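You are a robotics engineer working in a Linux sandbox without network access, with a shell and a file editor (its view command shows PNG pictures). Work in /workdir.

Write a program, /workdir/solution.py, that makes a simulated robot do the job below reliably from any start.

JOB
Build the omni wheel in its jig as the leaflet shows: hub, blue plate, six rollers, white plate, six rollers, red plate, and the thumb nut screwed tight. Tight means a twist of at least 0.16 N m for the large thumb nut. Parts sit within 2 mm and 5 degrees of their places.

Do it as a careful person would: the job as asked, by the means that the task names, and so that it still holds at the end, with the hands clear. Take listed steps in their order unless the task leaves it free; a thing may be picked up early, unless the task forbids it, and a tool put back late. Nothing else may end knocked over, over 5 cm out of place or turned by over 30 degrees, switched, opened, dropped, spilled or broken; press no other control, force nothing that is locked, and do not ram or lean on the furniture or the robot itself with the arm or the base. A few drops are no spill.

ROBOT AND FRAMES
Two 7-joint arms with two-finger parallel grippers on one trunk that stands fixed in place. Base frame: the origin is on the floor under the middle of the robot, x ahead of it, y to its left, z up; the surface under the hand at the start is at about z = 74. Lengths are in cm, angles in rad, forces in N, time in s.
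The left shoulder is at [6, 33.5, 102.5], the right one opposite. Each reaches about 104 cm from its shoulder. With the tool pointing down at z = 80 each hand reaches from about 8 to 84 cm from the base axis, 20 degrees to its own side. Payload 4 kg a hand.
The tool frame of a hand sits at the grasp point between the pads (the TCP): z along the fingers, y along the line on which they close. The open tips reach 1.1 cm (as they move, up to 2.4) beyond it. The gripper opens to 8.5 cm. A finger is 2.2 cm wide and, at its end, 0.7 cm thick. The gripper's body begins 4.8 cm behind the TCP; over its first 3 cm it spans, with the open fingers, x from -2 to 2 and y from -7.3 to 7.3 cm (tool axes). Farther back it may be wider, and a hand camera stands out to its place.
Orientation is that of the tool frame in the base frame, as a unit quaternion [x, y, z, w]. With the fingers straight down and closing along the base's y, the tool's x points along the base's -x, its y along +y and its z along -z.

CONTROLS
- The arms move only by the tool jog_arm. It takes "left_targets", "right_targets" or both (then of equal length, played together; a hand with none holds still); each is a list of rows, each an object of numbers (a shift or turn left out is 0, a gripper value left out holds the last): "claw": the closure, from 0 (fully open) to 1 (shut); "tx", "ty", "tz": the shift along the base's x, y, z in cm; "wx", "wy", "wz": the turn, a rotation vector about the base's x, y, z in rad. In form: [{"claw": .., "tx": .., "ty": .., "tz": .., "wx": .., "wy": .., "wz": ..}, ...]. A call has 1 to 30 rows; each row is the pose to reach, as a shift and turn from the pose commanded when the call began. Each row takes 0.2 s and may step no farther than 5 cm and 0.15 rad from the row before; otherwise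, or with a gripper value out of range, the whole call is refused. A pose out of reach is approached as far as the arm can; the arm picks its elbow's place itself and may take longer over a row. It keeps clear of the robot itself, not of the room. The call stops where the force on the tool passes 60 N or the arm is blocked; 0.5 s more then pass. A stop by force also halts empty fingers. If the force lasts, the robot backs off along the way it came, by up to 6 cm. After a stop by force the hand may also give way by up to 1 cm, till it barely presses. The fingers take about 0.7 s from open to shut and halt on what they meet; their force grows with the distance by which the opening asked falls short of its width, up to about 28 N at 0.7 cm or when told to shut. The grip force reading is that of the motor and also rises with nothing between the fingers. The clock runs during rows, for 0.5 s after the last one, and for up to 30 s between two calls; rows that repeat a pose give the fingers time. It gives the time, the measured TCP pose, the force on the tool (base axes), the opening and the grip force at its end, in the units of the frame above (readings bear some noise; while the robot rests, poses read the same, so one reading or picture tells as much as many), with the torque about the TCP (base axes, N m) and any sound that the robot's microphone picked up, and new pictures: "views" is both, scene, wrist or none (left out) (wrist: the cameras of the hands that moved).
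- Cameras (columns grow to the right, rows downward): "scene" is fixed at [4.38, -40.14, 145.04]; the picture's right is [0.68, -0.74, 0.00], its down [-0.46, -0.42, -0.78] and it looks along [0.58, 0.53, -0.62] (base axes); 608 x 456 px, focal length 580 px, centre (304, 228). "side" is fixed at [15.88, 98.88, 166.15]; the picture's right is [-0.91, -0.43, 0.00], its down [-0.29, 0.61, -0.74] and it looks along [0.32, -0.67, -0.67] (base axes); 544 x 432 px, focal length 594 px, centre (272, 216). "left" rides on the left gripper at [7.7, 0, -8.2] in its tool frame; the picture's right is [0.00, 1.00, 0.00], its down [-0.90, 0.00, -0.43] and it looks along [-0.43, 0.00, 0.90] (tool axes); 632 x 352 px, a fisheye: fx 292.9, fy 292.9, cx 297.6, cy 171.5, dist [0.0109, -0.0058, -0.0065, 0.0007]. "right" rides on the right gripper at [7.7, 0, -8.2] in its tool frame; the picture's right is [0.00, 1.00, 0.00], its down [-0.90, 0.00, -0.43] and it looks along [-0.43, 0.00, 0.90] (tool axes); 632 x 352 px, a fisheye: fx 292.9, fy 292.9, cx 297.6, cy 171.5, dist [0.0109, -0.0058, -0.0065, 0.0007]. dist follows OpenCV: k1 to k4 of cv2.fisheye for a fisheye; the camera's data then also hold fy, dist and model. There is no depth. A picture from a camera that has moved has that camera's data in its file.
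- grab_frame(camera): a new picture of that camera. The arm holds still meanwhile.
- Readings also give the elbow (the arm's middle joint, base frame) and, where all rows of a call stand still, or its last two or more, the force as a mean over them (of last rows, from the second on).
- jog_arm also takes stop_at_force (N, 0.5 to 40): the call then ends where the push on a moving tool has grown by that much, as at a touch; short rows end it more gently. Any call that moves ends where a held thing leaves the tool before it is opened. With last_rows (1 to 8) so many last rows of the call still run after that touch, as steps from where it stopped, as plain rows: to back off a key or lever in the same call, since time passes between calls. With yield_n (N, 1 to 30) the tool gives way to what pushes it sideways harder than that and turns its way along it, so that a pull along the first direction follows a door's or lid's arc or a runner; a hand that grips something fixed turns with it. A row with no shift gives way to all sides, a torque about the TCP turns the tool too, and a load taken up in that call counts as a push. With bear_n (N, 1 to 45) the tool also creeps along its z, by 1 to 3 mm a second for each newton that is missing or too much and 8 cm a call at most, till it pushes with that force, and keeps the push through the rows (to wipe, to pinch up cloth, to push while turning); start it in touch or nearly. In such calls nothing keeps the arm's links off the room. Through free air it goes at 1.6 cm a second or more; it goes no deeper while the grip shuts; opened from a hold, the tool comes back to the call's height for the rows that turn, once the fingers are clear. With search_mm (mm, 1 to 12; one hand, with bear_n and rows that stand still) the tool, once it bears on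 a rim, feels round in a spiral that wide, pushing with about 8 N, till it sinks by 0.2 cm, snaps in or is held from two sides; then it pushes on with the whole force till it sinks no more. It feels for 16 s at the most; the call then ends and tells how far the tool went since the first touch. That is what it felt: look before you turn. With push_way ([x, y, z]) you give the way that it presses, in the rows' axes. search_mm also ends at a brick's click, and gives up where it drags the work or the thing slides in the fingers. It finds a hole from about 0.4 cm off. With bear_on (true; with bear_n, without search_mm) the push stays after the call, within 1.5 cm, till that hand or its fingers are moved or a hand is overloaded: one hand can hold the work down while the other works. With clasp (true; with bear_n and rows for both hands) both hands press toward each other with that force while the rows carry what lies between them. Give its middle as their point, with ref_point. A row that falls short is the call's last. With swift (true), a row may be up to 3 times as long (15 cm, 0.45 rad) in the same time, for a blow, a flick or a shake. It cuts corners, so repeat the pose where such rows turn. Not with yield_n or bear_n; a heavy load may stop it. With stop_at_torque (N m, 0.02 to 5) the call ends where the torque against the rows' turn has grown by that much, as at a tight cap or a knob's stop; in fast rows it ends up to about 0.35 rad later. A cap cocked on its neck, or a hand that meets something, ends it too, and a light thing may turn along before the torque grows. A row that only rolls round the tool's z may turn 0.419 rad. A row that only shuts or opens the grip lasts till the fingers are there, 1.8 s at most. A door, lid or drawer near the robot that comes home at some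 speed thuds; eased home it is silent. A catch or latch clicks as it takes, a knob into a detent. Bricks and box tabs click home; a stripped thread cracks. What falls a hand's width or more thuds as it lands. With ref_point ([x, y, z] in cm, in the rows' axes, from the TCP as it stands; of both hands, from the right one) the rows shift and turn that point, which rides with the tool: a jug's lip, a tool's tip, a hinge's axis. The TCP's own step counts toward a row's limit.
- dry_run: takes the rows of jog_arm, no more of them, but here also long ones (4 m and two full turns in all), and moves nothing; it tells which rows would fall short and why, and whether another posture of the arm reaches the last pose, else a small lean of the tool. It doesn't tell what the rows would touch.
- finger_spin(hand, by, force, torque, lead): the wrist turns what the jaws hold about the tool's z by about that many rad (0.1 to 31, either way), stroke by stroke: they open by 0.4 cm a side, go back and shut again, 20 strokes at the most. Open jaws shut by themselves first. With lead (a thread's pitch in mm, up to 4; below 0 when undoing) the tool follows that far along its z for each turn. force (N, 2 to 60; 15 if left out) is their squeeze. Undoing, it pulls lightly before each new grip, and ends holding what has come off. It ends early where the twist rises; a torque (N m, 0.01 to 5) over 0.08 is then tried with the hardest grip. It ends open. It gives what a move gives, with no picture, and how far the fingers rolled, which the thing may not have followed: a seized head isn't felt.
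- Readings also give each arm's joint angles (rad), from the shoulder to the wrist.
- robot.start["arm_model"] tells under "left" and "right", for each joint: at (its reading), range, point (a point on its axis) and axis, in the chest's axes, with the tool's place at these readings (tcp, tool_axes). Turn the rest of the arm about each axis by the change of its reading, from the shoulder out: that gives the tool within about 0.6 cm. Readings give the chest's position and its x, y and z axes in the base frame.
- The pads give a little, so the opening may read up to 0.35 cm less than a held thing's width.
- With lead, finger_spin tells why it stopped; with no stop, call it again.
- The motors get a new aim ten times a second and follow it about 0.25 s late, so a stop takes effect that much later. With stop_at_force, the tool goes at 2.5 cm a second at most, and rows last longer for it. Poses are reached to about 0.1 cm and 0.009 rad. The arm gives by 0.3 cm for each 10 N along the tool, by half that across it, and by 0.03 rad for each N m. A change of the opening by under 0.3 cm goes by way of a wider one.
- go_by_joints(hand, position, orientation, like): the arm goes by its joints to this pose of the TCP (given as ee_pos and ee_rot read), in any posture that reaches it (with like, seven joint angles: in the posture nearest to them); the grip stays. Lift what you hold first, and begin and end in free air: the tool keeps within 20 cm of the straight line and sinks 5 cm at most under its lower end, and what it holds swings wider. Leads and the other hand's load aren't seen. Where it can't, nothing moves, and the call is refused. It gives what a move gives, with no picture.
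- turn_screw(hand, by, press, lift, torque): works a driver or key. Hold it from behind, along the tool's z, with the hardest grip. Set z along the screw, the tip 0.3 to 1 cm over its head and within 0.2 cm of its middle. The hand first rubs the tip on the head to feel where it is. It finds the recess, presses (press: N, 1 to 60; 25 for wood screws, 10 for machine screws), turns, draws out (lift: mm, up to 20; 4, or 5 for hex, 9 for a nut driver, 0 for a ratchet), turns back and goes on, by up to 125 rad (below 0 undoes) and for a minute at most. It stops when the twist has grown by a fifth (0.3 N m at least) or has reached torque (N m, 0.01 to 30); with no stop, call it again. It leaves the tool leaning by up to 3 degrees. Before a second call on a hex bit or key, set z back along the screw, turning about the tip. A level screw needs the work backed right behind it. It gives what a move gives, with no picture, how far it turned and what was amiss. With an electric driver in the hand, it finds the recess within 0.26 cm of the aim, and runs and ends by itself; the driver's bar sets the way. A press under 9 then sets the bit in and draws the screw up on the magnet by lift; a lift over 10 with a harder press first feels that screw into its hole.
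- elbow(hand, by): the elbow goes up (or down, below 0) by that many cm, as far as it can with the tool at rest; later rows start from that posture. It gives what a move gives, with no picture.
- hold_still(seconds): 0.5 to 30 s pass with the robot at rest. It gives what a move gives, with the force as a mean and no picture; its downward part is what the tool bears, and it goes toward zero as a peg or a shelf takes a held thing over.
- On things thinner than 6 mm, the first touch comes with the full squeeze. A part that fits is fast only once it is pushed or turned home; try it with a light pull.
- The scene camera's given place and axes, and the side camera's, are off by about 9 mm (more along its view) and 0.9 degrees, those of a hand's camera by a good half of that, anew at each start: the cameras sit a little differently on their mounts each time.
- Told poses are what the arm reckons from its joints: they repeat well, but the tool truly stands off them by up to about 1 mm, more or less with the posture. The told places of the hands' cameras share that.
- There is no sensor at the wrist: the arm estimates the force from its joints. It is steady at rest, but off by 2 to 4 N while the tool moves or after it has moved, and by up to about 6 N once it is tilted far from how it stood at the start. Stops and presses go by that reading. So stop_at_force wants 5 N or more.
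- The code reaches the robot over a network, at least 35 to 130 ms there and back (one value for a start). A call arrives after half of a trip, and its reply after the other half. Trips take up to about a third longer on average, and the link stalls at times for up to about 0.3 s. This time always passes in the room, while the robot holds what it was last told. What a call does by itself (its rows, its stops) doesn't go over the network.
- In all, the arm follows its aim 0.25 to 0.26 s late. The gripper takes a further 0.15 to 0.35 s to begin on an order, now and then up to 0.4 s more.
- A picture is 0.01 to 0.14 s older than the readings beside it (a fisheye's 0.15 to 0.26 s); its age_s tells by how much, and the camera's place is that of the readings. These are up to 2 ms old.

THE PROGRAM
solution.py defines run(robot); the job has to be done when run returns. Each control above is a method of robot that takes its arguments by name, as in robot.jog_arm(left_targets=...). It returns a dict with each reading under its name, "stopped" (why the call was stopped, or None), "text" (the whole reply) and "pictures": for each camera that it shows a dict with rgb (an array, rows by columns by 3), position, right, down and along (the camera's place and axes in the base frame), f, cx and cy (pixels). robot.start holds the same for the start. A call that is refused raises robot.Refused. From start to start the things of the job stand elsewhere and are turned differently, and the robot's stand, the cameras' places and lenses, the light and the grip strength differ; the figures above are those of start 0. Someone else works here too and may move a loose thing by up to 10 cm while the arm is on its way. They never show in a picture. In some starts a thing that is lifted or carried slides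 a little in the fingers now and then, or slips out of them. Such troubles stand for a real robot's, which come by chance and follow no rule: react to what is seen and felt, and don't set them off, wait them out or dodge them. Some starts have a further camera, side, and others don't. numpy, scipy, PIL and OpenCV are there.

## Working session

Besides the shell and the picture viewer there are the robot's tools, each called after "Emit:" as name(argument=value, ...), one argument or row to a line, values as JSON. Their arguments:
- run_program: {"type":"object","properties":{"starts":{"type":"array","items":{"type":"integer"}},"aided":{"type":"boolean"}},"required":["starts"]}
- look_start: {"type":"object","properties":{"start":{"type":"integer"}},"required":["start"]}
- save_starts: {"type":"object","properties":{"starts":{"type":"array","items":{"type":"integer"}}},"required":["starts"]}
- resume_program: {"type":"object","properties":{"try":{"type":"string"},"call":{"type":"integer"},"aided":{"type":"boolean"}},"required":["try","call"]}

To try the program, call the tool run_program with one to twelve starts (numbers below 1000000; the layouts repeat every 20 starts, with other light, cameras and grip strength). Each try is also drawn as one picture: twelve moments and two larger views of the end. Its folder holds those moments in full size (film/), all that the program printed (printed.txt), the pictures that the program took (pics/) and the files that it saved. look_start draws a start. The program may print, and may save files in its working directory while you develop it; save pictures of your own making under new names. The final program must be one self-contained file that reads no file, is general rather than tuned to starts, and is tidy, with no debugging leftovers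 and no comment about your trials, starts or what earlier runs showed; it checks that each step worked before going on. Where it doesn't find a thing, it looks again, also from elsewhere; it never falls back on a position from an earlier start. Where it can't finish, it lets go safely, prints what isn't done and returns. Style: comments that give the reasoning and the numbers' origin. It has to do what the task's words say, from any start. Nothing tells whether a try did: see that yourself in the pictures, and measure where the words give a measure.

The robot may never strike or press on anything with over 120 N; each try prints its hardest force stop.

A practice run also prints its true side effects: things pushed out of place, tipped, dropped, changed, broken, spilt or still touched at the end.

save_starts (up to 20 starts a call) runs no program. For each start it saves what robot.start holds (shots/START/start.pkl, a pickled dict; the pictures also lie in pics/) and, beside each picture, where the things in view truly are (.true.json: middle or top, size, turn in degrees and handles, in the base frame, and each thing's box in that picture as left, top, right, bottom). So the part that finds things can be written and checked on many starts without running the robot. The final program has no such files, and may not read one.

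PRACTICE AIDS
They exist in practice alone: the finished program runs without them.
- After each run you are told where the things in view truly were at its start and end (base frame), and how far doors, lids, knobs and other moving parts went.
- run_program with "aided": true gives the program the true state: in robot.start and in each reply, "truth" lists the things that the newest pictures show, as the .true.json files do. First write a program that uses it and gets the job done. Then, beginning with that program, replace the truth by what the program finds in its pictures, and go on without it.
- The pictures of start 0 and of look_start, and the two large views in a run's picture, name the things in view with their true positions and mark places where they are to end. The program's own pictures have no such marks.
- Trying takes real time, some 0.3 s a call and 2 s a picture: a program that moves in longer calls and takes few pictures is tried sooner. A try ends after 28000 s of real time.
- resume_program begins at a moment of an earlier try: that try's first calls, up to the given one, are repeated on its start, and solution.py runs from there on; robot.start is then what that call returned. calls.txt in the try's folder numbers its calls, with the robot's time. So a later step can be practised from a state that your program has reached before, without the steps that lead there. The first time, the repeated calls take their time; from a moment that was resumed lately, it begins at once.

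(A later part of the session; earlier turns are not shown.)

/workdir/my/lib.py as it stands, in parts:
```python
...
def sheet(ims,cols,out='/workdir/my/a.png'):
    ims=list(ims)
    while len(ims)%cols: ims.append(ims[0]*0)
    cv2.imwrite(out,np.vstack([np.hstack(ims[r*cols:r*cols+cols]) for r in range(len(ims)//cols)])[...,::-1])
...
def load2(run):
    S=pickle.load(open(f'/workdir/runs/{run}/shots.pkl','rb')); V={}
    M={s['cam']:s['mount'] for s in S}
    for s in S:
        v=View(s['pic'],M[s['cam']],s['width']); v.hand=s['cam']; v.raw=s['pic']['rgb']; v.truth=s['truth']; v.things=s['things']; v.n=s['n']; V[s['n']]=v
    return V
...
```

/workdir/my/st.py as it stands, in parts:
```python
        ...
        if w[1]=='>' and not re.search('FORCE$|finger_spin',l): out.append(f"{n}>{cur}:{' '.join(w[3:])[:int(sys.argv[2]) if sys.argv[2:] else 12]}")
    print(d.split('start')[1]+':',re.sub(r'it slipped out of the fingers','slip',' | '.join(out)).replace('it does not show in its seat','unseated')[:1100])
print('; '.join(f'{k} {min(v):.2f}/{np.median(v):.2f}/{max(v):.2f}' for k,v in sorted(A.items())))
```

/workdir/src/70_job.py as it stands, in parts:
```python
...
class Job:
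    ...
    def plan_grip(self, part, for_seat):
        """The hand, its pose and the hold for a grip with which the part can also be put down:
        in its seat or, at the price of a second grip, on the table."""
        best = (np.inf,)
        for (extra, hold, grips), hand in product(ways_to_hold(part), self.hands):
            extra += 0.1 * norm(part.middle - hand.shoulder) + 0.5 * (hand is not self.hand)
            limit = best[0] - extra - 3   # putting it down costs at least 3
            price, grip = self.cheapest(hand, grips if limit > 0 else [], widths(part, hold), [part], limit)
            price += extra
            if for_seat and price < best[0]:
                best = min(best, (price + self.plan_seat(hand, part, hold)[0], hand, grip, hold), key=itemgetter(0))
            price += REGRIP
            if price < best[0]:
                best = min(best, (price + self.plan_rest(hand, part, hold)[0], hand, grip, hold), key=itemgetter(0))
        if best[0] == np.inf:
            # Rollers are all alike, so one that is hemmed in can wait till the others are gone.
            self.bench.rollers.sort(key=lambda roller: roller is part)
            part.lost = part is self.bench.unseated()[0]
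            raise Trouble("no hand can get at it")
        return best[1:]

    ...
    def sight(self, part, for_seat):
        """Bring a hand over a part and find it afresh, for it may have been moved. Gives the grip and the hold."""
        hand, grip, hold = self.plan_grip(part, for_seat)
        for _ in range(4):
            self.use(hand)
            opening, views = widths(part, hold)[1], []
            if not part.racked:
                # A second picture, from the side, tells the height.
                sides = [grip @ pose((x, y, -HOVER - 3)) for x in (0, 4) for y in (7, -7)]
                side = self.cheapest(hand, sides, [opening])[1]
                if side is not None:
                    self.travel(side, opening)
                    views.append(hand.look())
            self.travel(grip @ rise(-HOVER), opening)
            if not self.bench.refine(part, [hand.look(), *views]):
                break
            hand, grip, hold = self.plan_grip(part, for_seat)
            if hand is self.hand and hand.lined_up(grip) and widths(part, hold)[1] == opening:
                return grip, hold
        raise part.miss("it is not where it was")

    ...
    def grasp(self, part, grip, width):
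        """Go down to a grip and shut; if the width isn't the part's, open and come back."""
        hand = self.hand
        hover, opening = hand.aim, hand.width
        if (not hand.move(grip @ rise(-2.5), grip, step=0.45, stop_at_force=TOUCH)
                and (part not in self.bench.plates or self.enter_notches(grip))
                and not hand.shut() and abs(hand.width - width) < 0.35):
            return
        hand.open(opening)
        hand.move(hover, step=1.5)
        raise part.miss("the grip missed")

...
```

Emit:
run_program(
  starts=[83,81,82,85,86,88,89,92,95,97],
  aided=true,
)

```text
start 83: the program ran to its end; ended at 1295 s after 441 calls; force stops 0; side effects: none; picture: runs/015_start83/film.png
truly, at the start (base frame, cm): hex hub middle [45.5, -2.2, 77.2], turned -88.0 degrees; lower plate middle [54.5, 8.4, 76.5], turned -90.0 degrees; roller middle [55.5, -35.8, 76.2], turned -156.0 degrees; roller middle [51.3, -37.7, 76.2], turned -156.0 degrees; roller middle [47.1, -39.5, 76.2], turned -156.0 degrees; roller middle [42.9, -41.4, 76.2], turned -156.0 degrees; roller middle [53.1, -30.3, 76.2], turned -156.0 degrees; roller middle [48.8, -32.2, 76.2], turned -156.0 degrees; middle plate middle [54.5, 22.0, 77.2], turned -90.0 degrees; roller middle [44.6, -34.1, 76.2], turned -156.0 degrees; roller middle [40.4, -35.9, 76.2], turned -156.0 degrees; roller middle [50.6, -24.8, 76.2], turned -156.0 degrees; roller middle [46.4, -26.7, 76.2], turned -156.0 degrees; roller middle [42.2, -28.6, 76.2], turned -156.0 degrees; roller middle [38.0, -30.4, 76.2], turned -156.0 degrees; upper plate middle [67.5, 8.3, 76.4], turned -90.0 degrees
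truly, at the end (base frame, cm): hex hub middle [54.5, -10.0, 77.7], turned -90.0 degrees; lower plate middle [54.5, -10.0, 76.3], turned -91.0 degrees; roller middle [50.1, -12.5, 76.5], turned -150.0 degrees; roller middle [59.1, -7.4, 76.5], turned 30.0 degrees; roller middle [54.6, -4.9, 76.5], turned -91.0 degrees; roller middle [54.5, -22.8, 75.3], turned 172.0 degrees; roller middle [54.4, -15.1, 76.5], turned 89.0 degrees; roller middle [59.0, -12.6, 76.5], turned 149.0 degrees; middle plate middle [54.5, -10.0, 78.0], turned -91.0 degrees; roller middle [50.1, -7.3, 76.5], turned -31.0 degrees; roller middle [52.0, -5.5, 78.9], turned -60.0 degrees; roller middle [50.7, -24.8, 76.2], turned -156.0 degrees; roller middle [46.5, -26.7, 76.2], turned -156.0 degrees; roller middle [42.3, -28.5, 76.2], turned -156.0 degrees; roller middle [38.1, -30.4, 76.2], turned -156.0 degrees; upper plate middle [67.5, 8.3, 76.4], turned -90.0 degrees

start 81: the program ran to its end; ended at 1583 s after 580 calls; force stops 0; side effects: none; picture: runs/015_start81/film.png
truly, at the start (base frame, cm): hex hub middle [57.5, -0.3, 77.6], turned -144.0 degrees; lower plate middle [53.0, 12.6, 76.5], turned -91.0 degrees; roller middle [68.8, -31.5, 76.2], turned -170.0 degrees; roller middle [64.3, -32.3, 76.2], turned -170.0 degrees; roller middle [59.8, -33.1, 76.2], turned -170.0 degrees; roller middle [55.2, -33.9, 76.2], turned -170.0 degrees; roller middle [67.7, -25.6, 76.2], turned -170.0 degrees; roller middle [63.2, -26.4, 76.2], turned -170.0 degrees; middle plate middle [53.2, 26.2, 77.2], turned -91.0 degrees; roller middle [58.7, -27.2, 76.2], turned -170.0 degrees; roller middle [54.2, -28.0, 76.2], turned -170.0 degrees; roller middle [66.7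, -19.7, 76.2], turned -170.0 degrees; roller middle [62.2, -20.5, 76.2], turned -170.0 degrees; roller middle [57.6, -21.3, 76.2], turned -170.0 degrees; roller middle [53.1, -22.1, 76.2], turned -170.0 degrees; upper plate middle [66.0, 12.5, 76.4], turned -91.0 degrees
truly, at the end (base frame, cm): hex hub middle [54.5, -5.0, 77.7], turned -149.0 degrees; lower plate middle [54.5, -5.0, 76.3], turned -91.0 degrees; roller middle [59.0, -2.5, 76.5], turned -151.0 degrees; roller middle [50.0, -7.5, 76.5], turned 29.0 degrees; roller middle [54.6, 0.1, 76.5], turned -91.0 degrees; roller middle [54.4, -10.1, 76.5], turned -91.0 degrees; roller middle [58.9, -7.6, 76.5], turned -31.0 degrees; roller middle [63.2, -26.4, 76.2], turned -171.0 degrees; middle plate middle [33.6, -4.9, 75.2], turned -120.0 degrees; roller middle [58.7, -27.3, 76.2], turned -170.0 degrees; roller middle [51.6, -3.2, 77.7], turned -28.0 degrees; roller middle [50.1, -2.3, 76.5], turned 149.0 degrees; roller middle [62.2, -20.5, 76.2], turned -170.0 degrees; roller middle [57.6, -21.4, 76.2], turned -170.0 degrees; roller middle [53.1, -22.2, 76.2], turned -170.0 degrees; upper plate middle [66.0, 12.5, 76.4], turned -91.0 degrees

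start 82: the program ran to its end; ended at 911 s after 371 calls; force stops 0; side effects: none; picture: runs/015_start82/film.png
truly, at the start (base frame, cm): hex hub middle [51.7, 11.2, 77.2], turned 146.0 degrees; lower plate middle [62.8, 17.7, 76.5], turned -90.0 degrees; roller middle [60.3, -29.0, 76.2], turned 145.0 degrees; roller middle [56.6, -26.4, 76.2], turned 145.0 degrees; roller middle [52.8, -23.7, 76.2], turned 145.0 degrees; roller middle [49.1, -21.1, 76.2], turned 145.0 degrees; roller middle [63.8, -24.2, 76.2], turned 145.0 degrees; roller middle [60.1, -21.5, 76.2], turned 145.0 degrees; middle plate middle [62.8, 31.3, 77.2], turned -90.0 degrees; roller middle [56.3, -18.8, 76.2], turned 145.0 degrees; roller middle [52.6, -16.2, 76.2], turned 145.0 degrees; roller middle [67.3, -19.3, 76.2], turned 145.0 degrees; roller middle [63.5, -16.6, 76.2], turned 145.0 degrees; roller middle [59.8, -13.9, 76.2], turned 145.0 degrees; roller middle [56.0, -11.3, 76.2], turned 145.0 degrees; upper plate middle [75.8, 17.7, 76.4], turned -90.0 degrees
truly, at the end (base frame, cm): hex hub middle [64.5, 0.0, 77.7], turned 150.0 degrees; lower plate middle [64.5, 0.0, 76.3], turned -90.0 degrees; roller middle [69.0, -2.6, 76.5], turned 150.0 degrees; roller middle [60.1, 2.7, 76.5], turned 149.0 degrees; roller middle [64.5, -5.1, 76.5], turned -90.0 degrees; roller middle [60.1, -2.5, 76.5], turned 29.0 degrees; roller middle [64.6, 5.2, 76.5], turned 90.0 degrees; roller middle [69.0, 2.6, 76.5], turned 29.0 degrees; middle plate middle [64.5, 0.0, 78.0], turned -90.0 degrees; roller middle [67.1, -4.4, 78.9], turned -60.0 degrees; roller middle [59.4, 0.0, 78.9], turned 180.0 degrees; roller middle [62.0, 4.5, 78.9], turned 120.0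 degrees; roller middle [62.0, -4.5, 78.9], turned -121.0 degrees; roller middle [67.2, 4.5, 78.9], turned -120.0 degrees; roller middle [69.7, 0.0, 78.9], turned 0.0 degrees; upper plate middle [64.5, 0.0, 79.6], turned -90.0 degrees

start 85: the program ran to its end; ended at 1412 s after 567 calls; force stops 0; side effects: none; picture: runs/015_start85/film.png
truly, at the start (base frame, cm): hex hub middle [70.0, 8.6, 77.2], turned 63.0 degrees; lower plate middle [49.8, 29.4, 76.5], turned -92.0 degrees; roller middle [61.2, -18.0, 76.2], turned -168.0 degrees; roller middle [56.7, -19.0, 76.2], turned -168.0 degrees; roller middle [52.2, -19.9, 76.2], turned -168.0 degrees; roller middle [47.7, -20.9, 76.2], turned -168.0 degrees; roller middle [59.9, -12.1, 76.2], turned -168.0 degrees; roller middle [55.4, -13.1, 76.2], turned -168.0 degrees; middle plate middle [50.1, 43.0, 77.2], turned -92.0 degrees; roller middle [50.9, -14.1, 76.2], turned -168.0 degrees; roller middle [46.4, -15.1, 76.2], turned -168.0 degrees; roller middle [58.6, -6.3, 76.2], turned -168.0 degrees; roller middle [54.1, -7.2, 76.2], turned -168.0 degrees; roller middle [49.6, -8.2, 76.2], turned -168.0 degrees; roller middle [45.1, -9.2, 76.2], turned -168.0 degrees; upper plate middle [62.8, 29.0, 76.4], turned -92.0 degrees
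truly, at the end (base frame, cm): hex hub middle [59.5, 10.0, 77.7], turned 91.0 degrees; lower plate middle [59.5, 10.0, 76.3], turned -90.0 degrees; roller middle [55.1, 7.4, 76.5], turned -150.0 degrees; roller middle [59.6, 4.9, 76.5], turned -89.0 degrees; roller middle [55.1, 12.5, 76.5], turned -30.0 degrees; roller middle [64.0, 12.6, 76.5], turned 31.0 degrees; roller middle [59.5, 15.2, 76.5], turned -90.0 degrees; roller middle [64.0, 7.5, 76.5], turned -29.0 degrees; middle plate middle [59.5, 10.0, 78.0], turned -90.0 degrees; roller middle [54.4, 10.0, 78.9], turned -180.0 degrees; roller middle [57.0, 5.6, 78.9], turned -120.0 degrees; roller middle [62.1, 5.6, 78.9], turned -60.0 degrees; roller middle [56.9, 14.4, 78.9], turned 119.0 degrees; roller middle [62.1, 14.5, 78.9], turned -120.0 degrees; roller middle [64.7, 10.0, 78.9], turned -179.0 degrees; upper plate middle [59.5, 10.0, 79.6], turned -150.0 degrees

start 86: the program ran to its end; ended at 1034 s after 481 calls; force stops 0; side effects: none; picture: runs/015_start86/film.png
truly, at the start (base frame, cm): hex hub middle [69.0, 4.4, 77.2], turned 100.0 degrees; lower plate middle [59.0, 18.1, 76.5], turned -91.0 degrees; roller middle [57.9, -28.5, 76.2], turned 179.0 degrees; roller middle [53.3, -28.3, 76.2], turned 179.0 degrees; roller middle [48.7, -28.2, 76.2], turned 179.0 degrees; roller middle [44.1, -28.1, 76.2], turned 179.0 degrees; roller middle [58.0, -22.5, 76.2], turned 179.0 degrees; roller middle [53.4, -22.3, 76.2], turned 179.0 degrees; middle plate middle [59.3, 31.7, 77.2], turned -91.0 degrees; roller middle [48.8, -22.2, 76.2], turned 179.0 degrees; roller middle [44.2, -22.1, 76.2], turned 179.0 degrees; roller middle [58.2, -16.5, 76.2], turned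 179.0 degrees; roller middle [53.6, -16.3, 76.2], turned 179.0 degrees; roller middle [49.0, -16.2, 76.2], turned 179.0 degrees; roller middle [44.4, -16.1, 76.2], turned 179.0 degrees; upper plate middle [72.0, 17.8, 76.4], turned -91.0 degrees
truly, at the end (base frame, cm): hex hub middle [59.5, 0.0, 77.7], turned 90.0 degrees; lower plate middle [59.5, 0.0, 76.3], turned -90.0 degrees; roller middle [55.1, -2.6, 76.5], turned 31.0 degrees; roller middle [59.5, 5.1, 76.5], turned -89.0 degrees; roller middle [64.0, 2.6, 76.5], turned -150.0 degrees; roller middle [64.0, -2.6, 76.5], turned -30.0 degrees; roller middle [59.5, -5.2, 76.5], turned 90.0 degrees; roller middle [55.1, 2.6, 76.5], turned -30.0 degrees; middle plate middle [59.5, 0.0, 78.0], turned -150.0 degrees; roller middle [62.1, -4.5, 78.9], turned 120.0 degrees; roller middle [64.7, 0.0, 78.9], turned 179.0 degrees; roller middle [54.4, 0.0, 78.9], turned 0.0 degrees; roller middle [62.1, 4.5, 78.9], turned -120.0 degrees; roller middle [57.0, -4.4, 78.9], turned -120.0 degrees; roller middle [57.0, 4.5, 78.9], turned 120.0 degrees; upper plate middle [59.5, 0.0, 79.6], turned -90.0 degrees

start 88: the program ran to its end; ended at 867 s after 393 calls; force stops 0; side effects: none; picture: runs/015_start88/film.png
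truly, at the start (base frame, cm): hex hub middle [80.9, 24.6, 77.2], turned -71.0 degrees; lower plate middle [41.0, 11.2, 76.5], turned -86.0 degrees; roller middle [66.2, -33.4, 76.2], turned -164.0 degrees; roller middle [61.8, -34.6, 76.2], turned -164.0 degrees; roller middle [57.3, -35.9, 76.2], turned -164.0 degrees; roller middle [52.9, -37.1, 76.2], turned -164.0 degrees; roller middle [64.6, -27.6, 76.2], turned -164.0 degrees; roller middle [60.2, -28.8, 76.2], turned -164.0 degrees; middle plate middle [40.1, 24.8, 77.2], turned -86.0 degrees; roller middle [55.7, -30.1, 76.2], turned -164.0 degrees; roller middle [51.3, -31.3, 76.2], turned -164.0 degrees; roller middle [63.0, -21.8, 76.2], turned -164.0 degrees; roller middle [58.5, -23.1, 76.2], turned -164.0 degrees; roller middle [54.1, -24.3, 76.2], turned -164.0 degrees; roller middle [49.7, -25.5, 76.2], turned -164.0 degrees; upper plate middle [54.0, 12.0, 76.4], turned -86.0 degrees
truly, at the end (base frame, cm): hex hub middle [54.5, -5.0, 77.7], turned -90.0 degrees; lower plate middle [54.5, -5.0, 76.3], turned -90.0 degrees; roller middle [54.5, 0.1, 76.5], turned -90.0 degrees; roller middle [50.1, -7.6, 76.5], turned -150.0 degrees; roller middle [59.0, -2.4, 76.5], turned 30.0 degrees; roller middle [54.6, -10.2, 76.5], turned -90.0 degrees; roller middle [50.1, -2.4, 76.5], turned 150.0 degrees; roller middle [59.0, -7.5, 76.5], turned 151.0 degrees; middle plate middle [54.5, -5.0, 78.0], turned -90.0 degrees; roller middle [57.1, -0.5, 78.9], turned -120.0 degrees; roller middle [52.0, -9.4, 78.9], turned -120.0 degrees; roller middle [59.7, -5.0, 78.9], turned 0.0 degrees; roller middle [49.4, -5.0, 78.9], turned -180.0 degrees; roller middle [57.1, -9.4, 78.9], turned -60.0 degrees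; roller middle [52.0, -0.5, 78.9], turned 121.0 degrees; upper plate middle [54.5, -5.0, 79.6], turned -90.0 degrees

start 89: the program ran to its end; ended at 1213 s after 513 calls; force stops 0; side effects: none; picture: runs/015_start89/film.png
truly, at the start (base frame, cm): hex hub middle [69.9, 7.8, 77.2], turned 58.0 degrees; lower plate middle [52.2, 22.7, 76.5], turned -91.0 degrees; roller middle [63.2, -21.6, 76.2], turned -167.0 degrees; roller middle [58.7, -22.7, 76.2], turned -167.0 degrees; roller middle [54.2, -23.7, 76.2], turned -167.0 degrees; roller middle [49.8, -24.7, 76.2], turned -167.0 degrees; roller middle [61.9, -15.8, 76.2], turned -167.0 degrees; roller middle [57.4, -16.8, 76.2], turned -167.0 degrees; middle plate middle [52.4, 36.3, 77.2], turned -91.0 degrees; roller middle [52.9, -17.9, 76.2], turned -167.0 degrees; roller middle [48.4, -18.9, 76.2], turned -167.0 degrees; roller middle [60.5, -10.0, 76.2], turned -167.0 degrees; roller middle [56.1, -11.0, 76.2], turned -167.0 degrees; roller middle [51.6, -12.0, 76.2], turned -167.0 degrees; roller middle [47.1, -13.0, 76.2], turned -167.0 degrees; upper plate middle [65.2, 22.5, 76.4], turned -91.0 degrees
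truly, at the end (base frame, cm): hex hub middle [59.5, 5.0, 77.7], turned 30.0 degrees; lower plate middle [59.5, 5.0, 76.3], turned -90.0 degrees; roller middle [64.0, 7.6, 76.5], turned -150.0 degrees; roller middle [57.0, 0.6, 78.9], turned -120.0 degrees; roller middle [55.1, 2.4, 76.5], turned 30.0 degrees; roller middle [59.6, 10.2, 76.5], turned -90.0 degrees; roller middle [64.0, 2.4, 76.5], turned 150.0 degrees; roller middle [59.5, -0.1, 76.5], turned -90.0 degrees; middle plate middle [59.5, 5.0, 78.0], turned -150.0 degrees; roller middle [55.1, 7.6, 76.5], turned -30.0 degrees; roller middle [62.1, 9.5, 78.9], turned 60.0 degrees; roller middle [64.6, 5.0, 78.9], turned 180.0 degrees; roller middle [54.4, 5.0, 78.9], turned 180.0 degrees; roller middle [62.1, 0.5, 78.9], turned -60.0 degrees; roller middle [57.0, 9.5, 78.9], turned -60.0 degrees; upper plate middle [59.5, 5.0, 79.6], turned -90.0 degrees

start 92: the program ran to its end; ended at 1089 s after 474 calls; force stops 0; side effects: none; picture: runs/015_start92/film.png
truly, at the start (base frame, cm): hex hub middle [74.0, -8.5, 77.2], turned -89.0 degrees; lower plate middle [52.0, 16.7, 76.5], turned -100.0 degrees; roller middle [69.3, -37.2, 76.2], turned 157.0 degrees; roller middle [65.0, -35.4, 76.2], turned 157.0 degrees; roller middle [60.8, -33.6, 76.2], turned 157.0 degrees; roller middle [56.6, -31.7, 76.2], turned 157.0 degrees; roller middle [71.6, -31.6, 76.2], turned 157.0 degrees; roller middle [67.4, -29.8, 76.2], turned 157.0 degrees; middle plate middle [54.4, 30.1, 77.2], turned -100.0 degrees; roller middle [63.2, -28.0, 76.2], turned 157.0 degrees; roller middle [58.9, -26.2, 76.2], turned 157.0 degrees; roller middle [74.0, -26.1, 76.2], turned 157.0 degrees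; roller middle [69.7, -24.3, 76.2], turned 157.0 degrees; roller middle [65.5, -22.5, 76.2], turned 157.0 degrees; roller middle [61.3, -20.7, 76.2], turned 157.0 degrees; upper plate middle [64.8, 14.5, 76.4], turned -100.0 degrees
truly, at the end (base frame, cm): hex hub middle [59.5, -5.0, 77.7], turned -92.0 degrees; lower plate middle [59.5, -5.0, 76.3], turned -91.0 degrees; roller middle [64.1, -2.5, 76.5], turned -151.0 degrees; roller middle [55.1, -7.5, 76.5], turned 29.0 degrees; roller middle [55.2, -2.3, 76.5], turned -31.0 degrees; roller middle [64.0, -7.6, 76.5], turned 149.0 degrees; roller middle [59.6, 0.2, 76.5], turned -90.0 degrees; roller middle [59.5, -10.1, 76.5], turned -91.0 degrees; middle plate middle [59.5, -5.0, 78.0], turned -91.0 degrees; roller middle [56.9, -9.4, 78.9], turned 59.0 degrees; roller middle [62.2, -0.6, 78.9], turned -121.0 degrees; roller middle [64.7, -5.0, 78.9], turned -1.0 degrees; roller middle [57.0, -0.5, 78.9], turned 119.0 degrees; roller middle [54.4, -4.9, 78.9], turned 179.0 degrees; roller middle [62.1, -9.5, 78.9], turned 119.0 degrees; upper plate middle [59.5, -5.0, 79.6], turned -151.0 degrees

start 95: the program ran to its end; ended at 877 s after 390 calls; force stops 0; side effects: none; picture: runs/015_start95/film.png
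truly, at the start (base frame, cm): hex hub middle [40.4, -3.6, 77.2], turned -110.0 degrees; lower plate middle [54.5, 16.2, 76.5], turned -88.0 degrees; roller middle [63.3, -29.9, 76.2], turned -169.0 degrees; roller middle [58.8, -30.8, 76.2], turned -169.0 degrees; roller middle [54.3, -31.7, 76.2], turned -169.0 degrees; roller middle [49.8, -32.6, 76.2], turned -169.0 degrees; roller middle [62.2, -24.1, 76.2], turned -169.0 degrees; roller middle [57.7, -24.9, 76.2], turned -169.0 degrees; middle plate middle [53.9, 29.8, 77.2], turned -88.0 degrees; roller middle [53.1, -25.8, 76.2], turned -169.0 degrees; roller middle [48.6, -26.7, 76.2], turned -169.0 degrees; roller middle [61.0, -18.2, 76.2], turned -169.0 degrees; roller middle [56.5, -19.0, 76.2], turned -169.0 degrees; roller middle [52.0, -19.9, 76.2], turned -169.0 degrees; roller middle [47.5, -20.8, 76.2], turned -169.0 degrees; upper plate middle [67.5, 16.8, 76.4], turned -88.0 degrees
truly, at the end (base frame, cm): hex hub middle [54.5, 0.0, 77.7], turned -91.0 degrees; lower plate middle [54.5, 0.0, 76.3], turned -90.0 degrees; roller middle [58.9, 2.6, 76.5], turned -150.0 degrees; roller middle [50.0, -2.6, 76.5], turned -150.0 degrees; roller middle [54.5, 5.1, 76.5], turned -89.0 degrees; roller middle [54.5, -5.2, 76.5], turned -89.0 degrees; roller middle [59.0, -2.6, 76.5], turned 150.0 degrees; roller middle [50.0, 2.5, 76.5], turned 150.0 degrees; middle plate middle [54.5, 0.0, 78.0], turned -150.0 degrees; roller middle [57.1, 4.5, 78.9], turned -120.0 degrees; roller middle [51.9, -4.5, 78.9], turned -120.0 degrees; roller middle [59.6, 0.0, 78.9], turned -179.0 degrees; roller middle [49.4, 0.0, 78.9], turned 179.0 degrees; roller middle [57.0, -4.5, 78.9], turned 120.0 degrees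; roller middle [51.9, 4.5, 78.9], turned 119.0 degrees; upper plate middle [54.5, 0.0, 79.6], turned -90.0 degrees

start 97: the program ran to its end; ended at 1958 s after 625 calls; force stops 0; side effects: none; picture: runs/015_start97/film.png
truly, at the start (base frame, cm): hex hub middle [49.8, -1.5, 77.2], turned 100.0 degrees; lower plate middle [57.6, 21.9, 76.5], turned -88.0 degrees; roller middle [62.9, -33.6, 76.2], turned 144.0 degrees; roller middle [59.2, -30.9, 76.2], turned 144.0 degrees; roller middle [55.4, -28.2, 76.2], turned 144.0 degrees; roller middle [51.7, -25.5, 76.2], turned 144.0 degrees; roller middle [66.4, -28.8, 76.2], turned 144.0 degrees; roller middle [62.7, -26.0, 76.2], turned 144.0 degrees; middle plate middle [57.1, 35.5, 77.2], turned -88.0 degrees; roller middle [59.0, -23.3, 76.2], turned 144.0 degrees; roller middle [55.3, -20.6, 76.2], turned 144.0 degrees; roller middle [69.9, -23.9, 76.2], turned 144.0 degrees; roller middle [66.2, -21.2, 76.2], turned 144.0 degrees; roller middle [62.5, -18.5, 76.2], turned 144.0 degrees; roller middle [58.8, -15.8, 76.2], turned 144.0 degrees; upper plate middle [70.6, 22.4, 76.4], turned -88.0 degrees
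truly, at the end (base frame, cm): hex hub middle [59.5, 0.0, 77.7], turned 91.0 degrees; lower plate middle [59.5, 0.0, 76.3], turned -88.0 degrees; roller middle [64.1, -2.4, 76.5], turned -28.0 degrees; roller middle [55.0, 2.5, 76.5], turned 151.0 degrees; roller middle [22.9, 0.8, 5.7], turned 96.0 degrees; roller middle [55.2, -2.7, 76.5], turned -149.0 degrees; roller middle [63.9, 2.7, 76.5], turned -148.0 degrees; roller middle [59.7, -5.2, 76.5], turned -88.0 degrees; middle plate middle [59.5, 0.0, 79.7], turned -89.0 degrees; roller middle [59.6, -3.4, 77.7], turned -89.0 degrees; roller middle [55.3, -20.6, 76.2], turned 144.0 degrees; roller middle [70.0, -23.9, 76.2], turned 144.0 degrees; roller middle [62.4, -1.7, 77.7], turned 168.0 degrees; roller middle [59.4, 5.1, 76.5], turned -88.0 degrees; roller middle [58.8, -15.8, 76.2], turned 144.0 degrees; upper plate middle [70.6, 22.4, 76.4], turned -88.0 degrees
```

```bash
cd /workdir/my; python st.py 015 | cut -c1-2600 | sed 's/roller /r/g; s/DROP:rol | [0-9]*!r[0-9]*: slip/DROP/g; s/spot:rol//g; s/it is not where it was/notthere/g; s/no hand can get at it/nohand/g; s/the grip missed/missed/g'
```

```text
81: 100DROP | 108+0.80 | 113DROP | 121+0.82 | 140DROP | 148+0.91 | 155!r5: missed | 161+0.70 | 168!r5: missed | 174+0.60 | 190+0.79 | 194ref:rol0.49 | 194!r5: notthere | 200+0.60 | 220+0.60 | 239+0.83 | 248ref:rol0.50 | 248!r5: notthere | 254+0.70 | 260ref:rol0.35 | 260!r5: notthere | 266+0.78 | 266!r5: nohand | 270ref:rol0.54 | 273DROP | 281+0.83 | 281!r6: nohand | 283!r7: nohand | 288DROP | 296+0.94 | 304held:rol0.43 | 322DROP | 330+0.95 | 343ins-rol | 345held:rol0.51 | 348ins-rol | 351ins-rol | 381>whi:the left too | 383>whi:the left too | 385>whi:the left too | 388!white plate: unseated | 394spot:whi+0.99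 | 413>whi:the left too | 415>whi:the left too | 417>whi:the left too | 4
82: 33>hub:the left too | 54>blu:the left too | 64DROP | 72+0.86 | 90DROP | 98+0.97 | 131DROP | 139+0.74 | 145DROP | 153+0.87 | 200DROP | 208+0.95 | OKTraceback (most recent call last):
  File "/workdir/my/st.py", line 14, in <module>
    add('refine '+w[2][:3],m[1])
                           ~^^^
TypeError: 'NoneType' object is not subscriptable
```

```bash
cd /workdir/my; sed -i "s/    add('refine '+w\[2\]\[:3\],m\[1\])/    add('refine '+w[2][:3],m[1])/" st.py; sed -n 8,18p st.py; grep -n "refine" ../runs/015_start83/log.txt | grep -v ' [01]\.[0-9][0-9] (' | head -3; grep -h 'spot_fallen' ../runs/015_*/log.txt | wc -l; for s in 81 83 85 86 89 92 97; do echo == $s; grep -E 'spot_fallen|!!' ../runs/015_start$s/log.txt | grep -v slipped | sed 's/spot_fallen roller/S/; s/ True//; s/roller //; s/it is not where it was/notthere/g; s/no hand can get at it/nohand/g; s/the grip missed/missed/g; s/it does not show in its seat/unseated/; s/ y[-0-9.]* t[0-9.]*//' | head -30| cut -c1-70 | tr '\n' ' '; echo; done
```

```text
        if len(w)<2: continue
        n=w[0][1:-1]
        if w[1]=='==': begun=True; cur=w[2][2:5]
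        m=re.search(r' (\d\.\d\d) ',l)
        if w[1]=='spot_fallen' or w[1]=='spot' and 'False' in l: out.append(f"{n}spot:{w[2][:3]}{'-' if 'False' in l else '+'}{m and m[1]}")
        if w[1]=='refine':
            add('refine '+w[2][:3],m[1])
            if float(m[1])<.56: out.append(f'{n}ref:{w[2][:3]}{m[1]}')
        if w[1]=='held':
            add('held '+cur,w[2]); add('base '+cur,w[-1])
            if float(w[2])<.56: out.append(f'{n}held:{cur}{w[2]}')
69:[120] refine roller 4 0 (54.17,-23.12,75.32) y4.8 t23.7 err(1,-1,-1) tt114
75:[131] refine roller 4 0 (54.19,-23.05,75.32) y5.0 t24.0 err(1,-0,-1) tt114
112
== 81
[108] S 3 0.80 (54.59,0.02,76.17) err(-0,-1,-3) tt90 [121] S 4 0.82 (54.04,-17.41,74.81) err(0,-1,-3) tt90 [148] S 5 0.91 (60.00,-10.80,74.70) err(-0,-1,-4) tt86 [155] !! 5: missed [161] S 5 0.70 (59.98,-10.78,74.63) err(-0,-1,-5) tt86 [168] !! 5: missed [174] S 5 0.60 (60.00,-10.79,74.72) err(0,-1,-4) tt86 [190] S 5 0.79 (58.38,-2.54,77.52) err(-6,-0,10) tt90 [194] !! 5: notthere [200] S 5 0.60 (59.96,-10.80,75.04) err(-0,-1,-1) tt86 [220] S 5 0.60 (60.02,-10.88,74.97) err(0,-2,-1) tt86 [239] S 5 0.83 (65.86,-19.19,78.11) err(-8,5,19) tt90 [248] !! 5: notthere [254] S 5 0.70 (52.49,-11.39,74.59) err(-18,-13,-19) tt90 [260] !! 5: notthere [266] S 5 0.78 (60.32,-26.06,76.50) err(16,12,3) tt90 [266] !! 5: nohand [281] S 6 0.83 (63.18,-26.54,75.96) err(-0,-1,-2) tt90 [281] !! 6: nohand [283] !! 7: nohand [296] S 8 0.94 (60.97,-11.13,74.78) err(1,-0,-3) tt90 [330] S 9 0.95 (56.86,-12.31,76.00) err(1,-1,-2) tt164 [388] !! white plate: unseated [394] spot_fallen white plate 0.99 (54.61,-5.04,81.24) err(-1,-0,0) tt [420] !! white plate: unseated [426] spot_fallen white plate 0.99 (54.52,-5.06,81.23) err(-0,-0,0) tt [464] !! white plate: unseated [470] spot_fallen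 white plate 0.99 (54.53,-5.06,81.24) err(-0,-0,0) tt [509] !! white plate: unseated [515] spot_fallen white plate 0.95 (54.53,-5.10,81.14) err(-0,-1,-1) t 
== 83
[88] S 2 0.87 (59.02,-7.36,76.35) err(0,-1,-2) tt90 [115] S 4 0.93 (54.17,-23.12,75.20) err(1,-1,-2) tt114 [120] !! 4: notthere [126] S 4 0.72 (54.19,-23.05,75.23) err(1,-0,-2) tt114 [131] !! 4: notthere [137] S 4 0.62 (44.63,-27.32,76.90) err(-18,-6,7) tt90 [152] S 4 0.66 (68.60,-10.39,79.30) err(96,-30,28) tt90 [156] !! 4: notthere [162] S 4 0.59 (54.09,-23.04,75.50) err(-0,-0,1) tt114 [182] S 4 0.62 (50.78,-31.38,76.25) err(19,8,1) tt90 [201] S 4 0.80 (67.83,-13.86,81.62) err(88,-65,51) tt90 [206] !! 4: notthere [212] S 4 0.57 (53.95,-23.13,75.13) err(-1,-1,-3) tt114 [228] S 4 0.62 (54.06,-23.01,75.48) err(-0,-0,1) tt114 [244] S 4 0.83 (58.35,-7.27,77.44) err(-6,1,9) tt90 [253] !! 4: missed [259] S 4 0.59 (54.15,-23.15,75.38) err(1,-1,-0) tt114 [276] S 4 0.67 (50.83,-31.38,76.29) err(19,8,1) tt90 [282] !! 4: notthere [289] S 4 0.61 (54.23,-22.98,75.25) err(1,0,-2) tt114 [306] S 4 0.71 (42.51,-35.00,75.64) err(20,9,-6) tt90 [306] !! 4: nohand [392] !! 9: missed [412] !! 9: notthere [428] S 9 0.91 (38.15,-30.29,76.20) err(0,1,0) tt90 [429] !! 9: the arm fell short [430] !! 9: the arm fell short [431] !! 9: the arm fell short [432] !! 9: the arm fell short [433] !! 9: the arm fell short 
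== 85
[77] S 1 0.85 (54.99,7.34,76.36) err(-1,-1,-1) tt90 [127] S 4 0.91 (75.57,2.53,74.92) err(1,-1,-2) tt90 [156] S 5 0.89 (56.95,-1.41,74.98) err(2,-0,-1) tt86 [191] S 6 0.98 (65.02,-3.78,74.89) err(0,-1,-2) tt90 [281] S 10 0.85 (56.86,12.94,80.08) err(-0,-1,-1) tt65 [347] spot_fallen red plate 0.95 (61.33,20.48,78.45) err(1,1,0) tt26 [359] !! red plate: missed [365] spot_fallen red plate 0.73 (60.60,20.51,78.39) err(1,0,-0) tt26 [376] !! red plate: missed [382] spot_fallen red plate 0.62 (59.97,20.49,78.37) err(1,0,1) tt25 [399] spot_fallen red plate 0.59 (59.98,20.46,78.28) err(1,-0,-0) tt25 [418] spot_fallen red plate 0.61 (60.01,20.57,78.38) err(2,1,1) tt25 [429] !! red plate: missed [435] spot_fallen red plate 0.56 (59.38,20.48,78.31) err(1,-0,-0) tt25 [453] spot_fallen red plate 0.55 (59.50,20.45,78.30) err(2,-0,-0) tt25 [469] spot_fallen red plate 0.55 (59.36,20.51,78.33) err(1,0,0) tt25 [567] !! The wheel is built and its nut is tight. 
== 86
[94] S 2 0.82 (63.43,-2.40,76.22) err(-1,-0,0) tt135 [137] S 4 0.96 (60.32,-7.19,75.51) err(-1,0,0) tt91 [167] S 5 0.91 (55.32,1.99,77.40) err(-1,-0,0) tt70 [197] S 6 0.99 (48.11,6.08,75.12) err(-1,-0,0) tt90 [249] S 7 0.88 (64.60,-0.63,79.63) err(0,1,1) tt39 [264] !! 7: unseated [270] S 7 0.84 (57.09,4.45,79.55) err(1,-0,1) tt106 [354] S 12 0.98 (47.87,0.34,75.12) err(-0,-1,0) tt90 [481] !! The wheel is built and its nut is tight. 
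== 89
[78] S 1 0.97 (68.16,2.69,75.09) err(1,-0,-0) tt90 [114] S 2 0.68 (49.51,-12.50,76.46) err(-21,-5,3) tt90 [118] !! 2: nohand [131] S 3 0.84 (55.20,2.24,77.09) err(1,0,-0) tt106 [163] S 4 0.86 (59.15,8.73,77.76) err(0,0,1) tt95 [218] S 6 0.86 (59.62,-0.12,76.61) err(0,-0,1) tt90 [231] S 7 0.96 (50.36,4.26,75.09) err(1,1,-0) tt90 [277] S 8 0.97 (71.23,-1.25,75.16) err(1,1,1) tt90 [293] !! 8: unseated [299] S 8 0.85 (62.14,9.53,78.94) err(0,0,0) tt90 [312] S 9 0.87 (64.78,5.05,78.95) err(1,0,0) tt90 [335] !! 11: missed [354] !! 11: notthere [372] S 11 0.97 (33.26,-5.43,75.05) err(1,1,-1) tt90 [415] !! 2: notthere [421] S 2 0.84 (47.06,-13.12,76.21) err(1,-0,0) tt90 [513] !! The wheel is built and its nut is tight. 
== 92
[92] S 2 1.00 (52.92,-20.26,74.99) err(0,0,-1) tt90 [122] S 3 0.89 (72.30,-19.54,75.01) err(0,1,-1) tt86 [180] S 6 0.87 (59.80,-11.21,75.38) err(-0,1,-1) tt90 [238] S 7 0.98 (69.58,0.28,75.00) err(1,1,-1) tt90 [270] S 8 0.97 (38.73,-4.09,75.09) err(0,1,-0) tt90 [297] S 9 0.71 (61.82,-9.19,78.83) err(0,1,-1) tt95 [314] !! 9: unseated [320] S 9 0.77 (64.66,-4.56,79.47) err(1,0,-0) tt107 [353] S 10 0.93 (67.55,-8.97,75.01) err(1,1,-1) tt89 [474] !! The wheel is built and its nut is tight. 
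== 97
[76] S 1 0.84 (63.88,-2.57,76.36) err(-0,0,-1) tt90 [103] S 3 0.78 (54.92,14.66,82.07) err(-2,121,56) tt90 [109] !! 3: notthere [115] S 3 0.75 (68.25,32.82,75.78) err(132,302,-7) tt90 [119] !! 3: notthere [125] S 3 0.54 (68.44,33.20,75.77) err(133,306,-7) tt90 [141] S 3 0.87 (58.03,-15.46,77.30) err(-8,3,11) tt90 [146] !! 3: nohand [159] S 4 0.80 (55.00,-2.53,76.39) err(0,1,-1) tt90 [172] S 5 0.97 (71.03,-3.49,74.84) err(0,0,-3) tt90 [198] S 6 0.90 (59.50,-6.53,75.25) err(0,-0,-2) tt93 [225] S 7 0.81 (59.82,-3.33,77.63) err(0,-0,-1) tt96 [232] !! 7: missed [238] S 7 0.68 (59.81,-3.30,77.63) err(0,-0,-1) tt98 [245] !! 7: missed [251] S 7 0.60 (63.89,-19.65,76.36) err(14,-12,2) tt90 [270] S 7 0.71 (58.80,-15.87,76.28) err(0,-1,1) tt90 [270] !! 7: nohand [274] !! 8: notthere [293] !! 8: notthere [308] S 8 0.76 (57.14,35.33,77.04) err(20,327,5) tt90 [308] !! 8: nohand [311] !! 9: notthere [329] !! 9: notthere [347] S 9 0.77 (66.26,-21.29,76.14) err(1,-1,-1) tt90 [364] S 9 0.80 (59.83,-3.33,77.56) err(-1,-0,-1) tt97 [371] !! 9: missed [377] S 9 0.86 (62.47,-18.68,76.03) err(-0,-2,-2) tt90 [427] !! white plate: unseated [433] spot_fallen white plate 0.99 (59.48,0.09,81.07) err(0,0,1) tt3 
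```

```bash
cd /workdir/my; L(){ awk -F'[][]' -v a=$2 -v b=$3 '$2>=a && $2<=b' ../runs/015_start$1/log.txt | grep -v -E 'settle|==|check|spot ' | cut -c1-170; echo; }; L 81 148 168; L 83 420 432; L 97 225 245;  L 97 364 371; L 85 335 376; L 85 469 500; python -c "
from lib import *
ims=[]
for run,ns in (('81',[150,152]),('83',[117,120]),('97',[227,229]),('85',[349,351])):
    V=load2('015_start'+run)
    for n in ns:
        n=min(V,key=lambda k:abs(k-n)); im=np.array(V[n].raw,np.uint8).copy(); cv2.putText(im,run+':'+str(n),(5,20),0,.6,(255,255,0),2); ims.append(im)
sheet(ims,2)"
```

```text
[148] spot_fallen roller 5 True 0.91 (60.00,-10.80,74.70) y72.3 t58.3 err(-0,-1,-4) tt86
[152] refine roller 5 0.92 (59.98,-10.81,74.96) y71.8 t4.0 err(-0,-1,-0) tt86
[152] grip right lean12 roll5.4 hold(-0.00,0.00,1.86)
[153]    > jog_arm stopped in row 9 (right hand): FORCE
[155] !! roller 5: the grip missed
[161] spot_fallen roller 5 True 0.70 (59.98,-10.78,74.63) y72.2 t2.8 err(-0,-1,-5) tt86
[165] refine roller 5 0.85 (59.96,-10.81,74.94) y71.4 t2.7 err(-0,-1,-0) tt86
[165] grip right lean6 roll2.2 hold(-0.00,0.00,1.86)
[166]    > jog_arm stopped in row 9 (right hand): FORCE
[168] !! roller 5: the grip missed

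[428] survey [np.float64(0.96), np.float64(0.97)]
[428] spot_fallen roller 9 True 0.91 (38.15,-30.29,76.20) y112.8 t2.8 err(0,1,0) tt90
[429]    > jog_arm left hand out of reach, approached as far as the arm can: row 11 (row 11: the arm would meet the other arm; short by 2.7 cm and 0.07 rad)
[429] !! roller 9: the arm fell short
[430]    > jog_arm left hand out of reach, approached as far as the arm can: row 2 (row 2: the arm would meet the other arm; short by 2.8 cm and 0.07 rad)
[430] !! roller 9: the arm fell short
[431]    > jog_arm left hand out of reach, approached as far as the arm can: row 2 (row 2: the arm would meet the other arm; short by 2.9 cm and 0.07 rad)
[431] !! roller 9: the arm fell short
[432]    > jog_arm left hand out of reach, approached as far as the arm can: row 2 (row 2: the arm would meet the other arm; short by 2.9 cm and 0.07 rad)
[432] !! roller 9: the arm fell short

[225] spot_fallen roller 7 True 0.81 (59.82,-3.33,77.63) y176.7 t128.0 err(0,-0,-1) tt96
[229] refine roller 7 0.79 (59.74,-3.34,77.74) y176.7 t6.9 err(-1,-0,0) tt96
[229] grip right lean7 roll0.7 hold(-0.00,0.00,2.56)
[230]    > jog_arm stopped in row 9 (right hand): FORCE
[232] !! roller 7: the grip missed
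[238] spot_fallen roller 7 True 0.68 (59.81,-3.30,77.63) y177.3 t22.2 err(0,-0,-1) tt98
[242] refine roller 7 0.93 (59.91,-3.26,77.84) y177.1 t9.3 err(1,0,1) tt98
[242] grip right lean11 roll3.7 hold(-0.00,0.00,2.56)
[243]    > jog_arm stopped in row 9 (right hand): FORCE
[245] !! roller 7: the grip missed

[364] spot_fallen roller 9 True 0.80 (59.83,-3.33,77.56) y171.4 t77.6 err(-1,-0,-1) tt97
[368] refine roller 9 0.84 (59.79,-3.30,77.74) y171.6 t8.0 err(-1,-0,0) tt97
[368] grip right lean2 roll0.7 hold(0.90,0.00,2.20)
[369]    > jog_arm stopped in row 11 (right hand): FORCE
[371] !! roller 9: the grip missed

[340] width 5.47
[341]    > jog_arm stopped in row 12 (left hand): the held thing left the tool
[341] !! red plate: it slipped out of the fingers
[347] spot_fallen red plate True 0.95 (61.33,20.48,78.45) y0.4 t26.0 err(1,1,0) tt26
[351] refine red plate 0.98 (61.26,20.47,78.48) y0.4 t25.7 err(0,1,1) tt26
[351] grip left lean26 roll4.4 hold(-0.00,-0.00,1.17)
[357] width 6.79
[359] !! red plate: the grip missed
[365] spot_fallen red plate True 0.73 (60.60,20.51,78.39) y60.9 t25.7 err(1,0,-0) tt26
[369] refine red plate 0.98 (60.57,20.49,78.45) y61.0 t25.8 err(1,0,0) tt26
[369] grip left lean26 roll1.1 hold(-0.00,-0.00,1.17)
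[372]    > jog_arm stopped in row 3 (left hand): the held thing left the tool
[374] width 6.77
[376] !! red plate: the grip missed

[469] survey [np.float64(0.96), np.float64(0.95)]
[469] spot_fallen red plate True 0.55 (59.36,20.51,78.33) y7.9 t24.9 err(1,0,0) tt25
[473] refine red plate 0.98 (59.37,20.50,78.36) y7.8 t24.9 err(1,0,1) tt25
[473] grip left lean25 roll1.1 hold(-0.00,-0.00,1.17)
```

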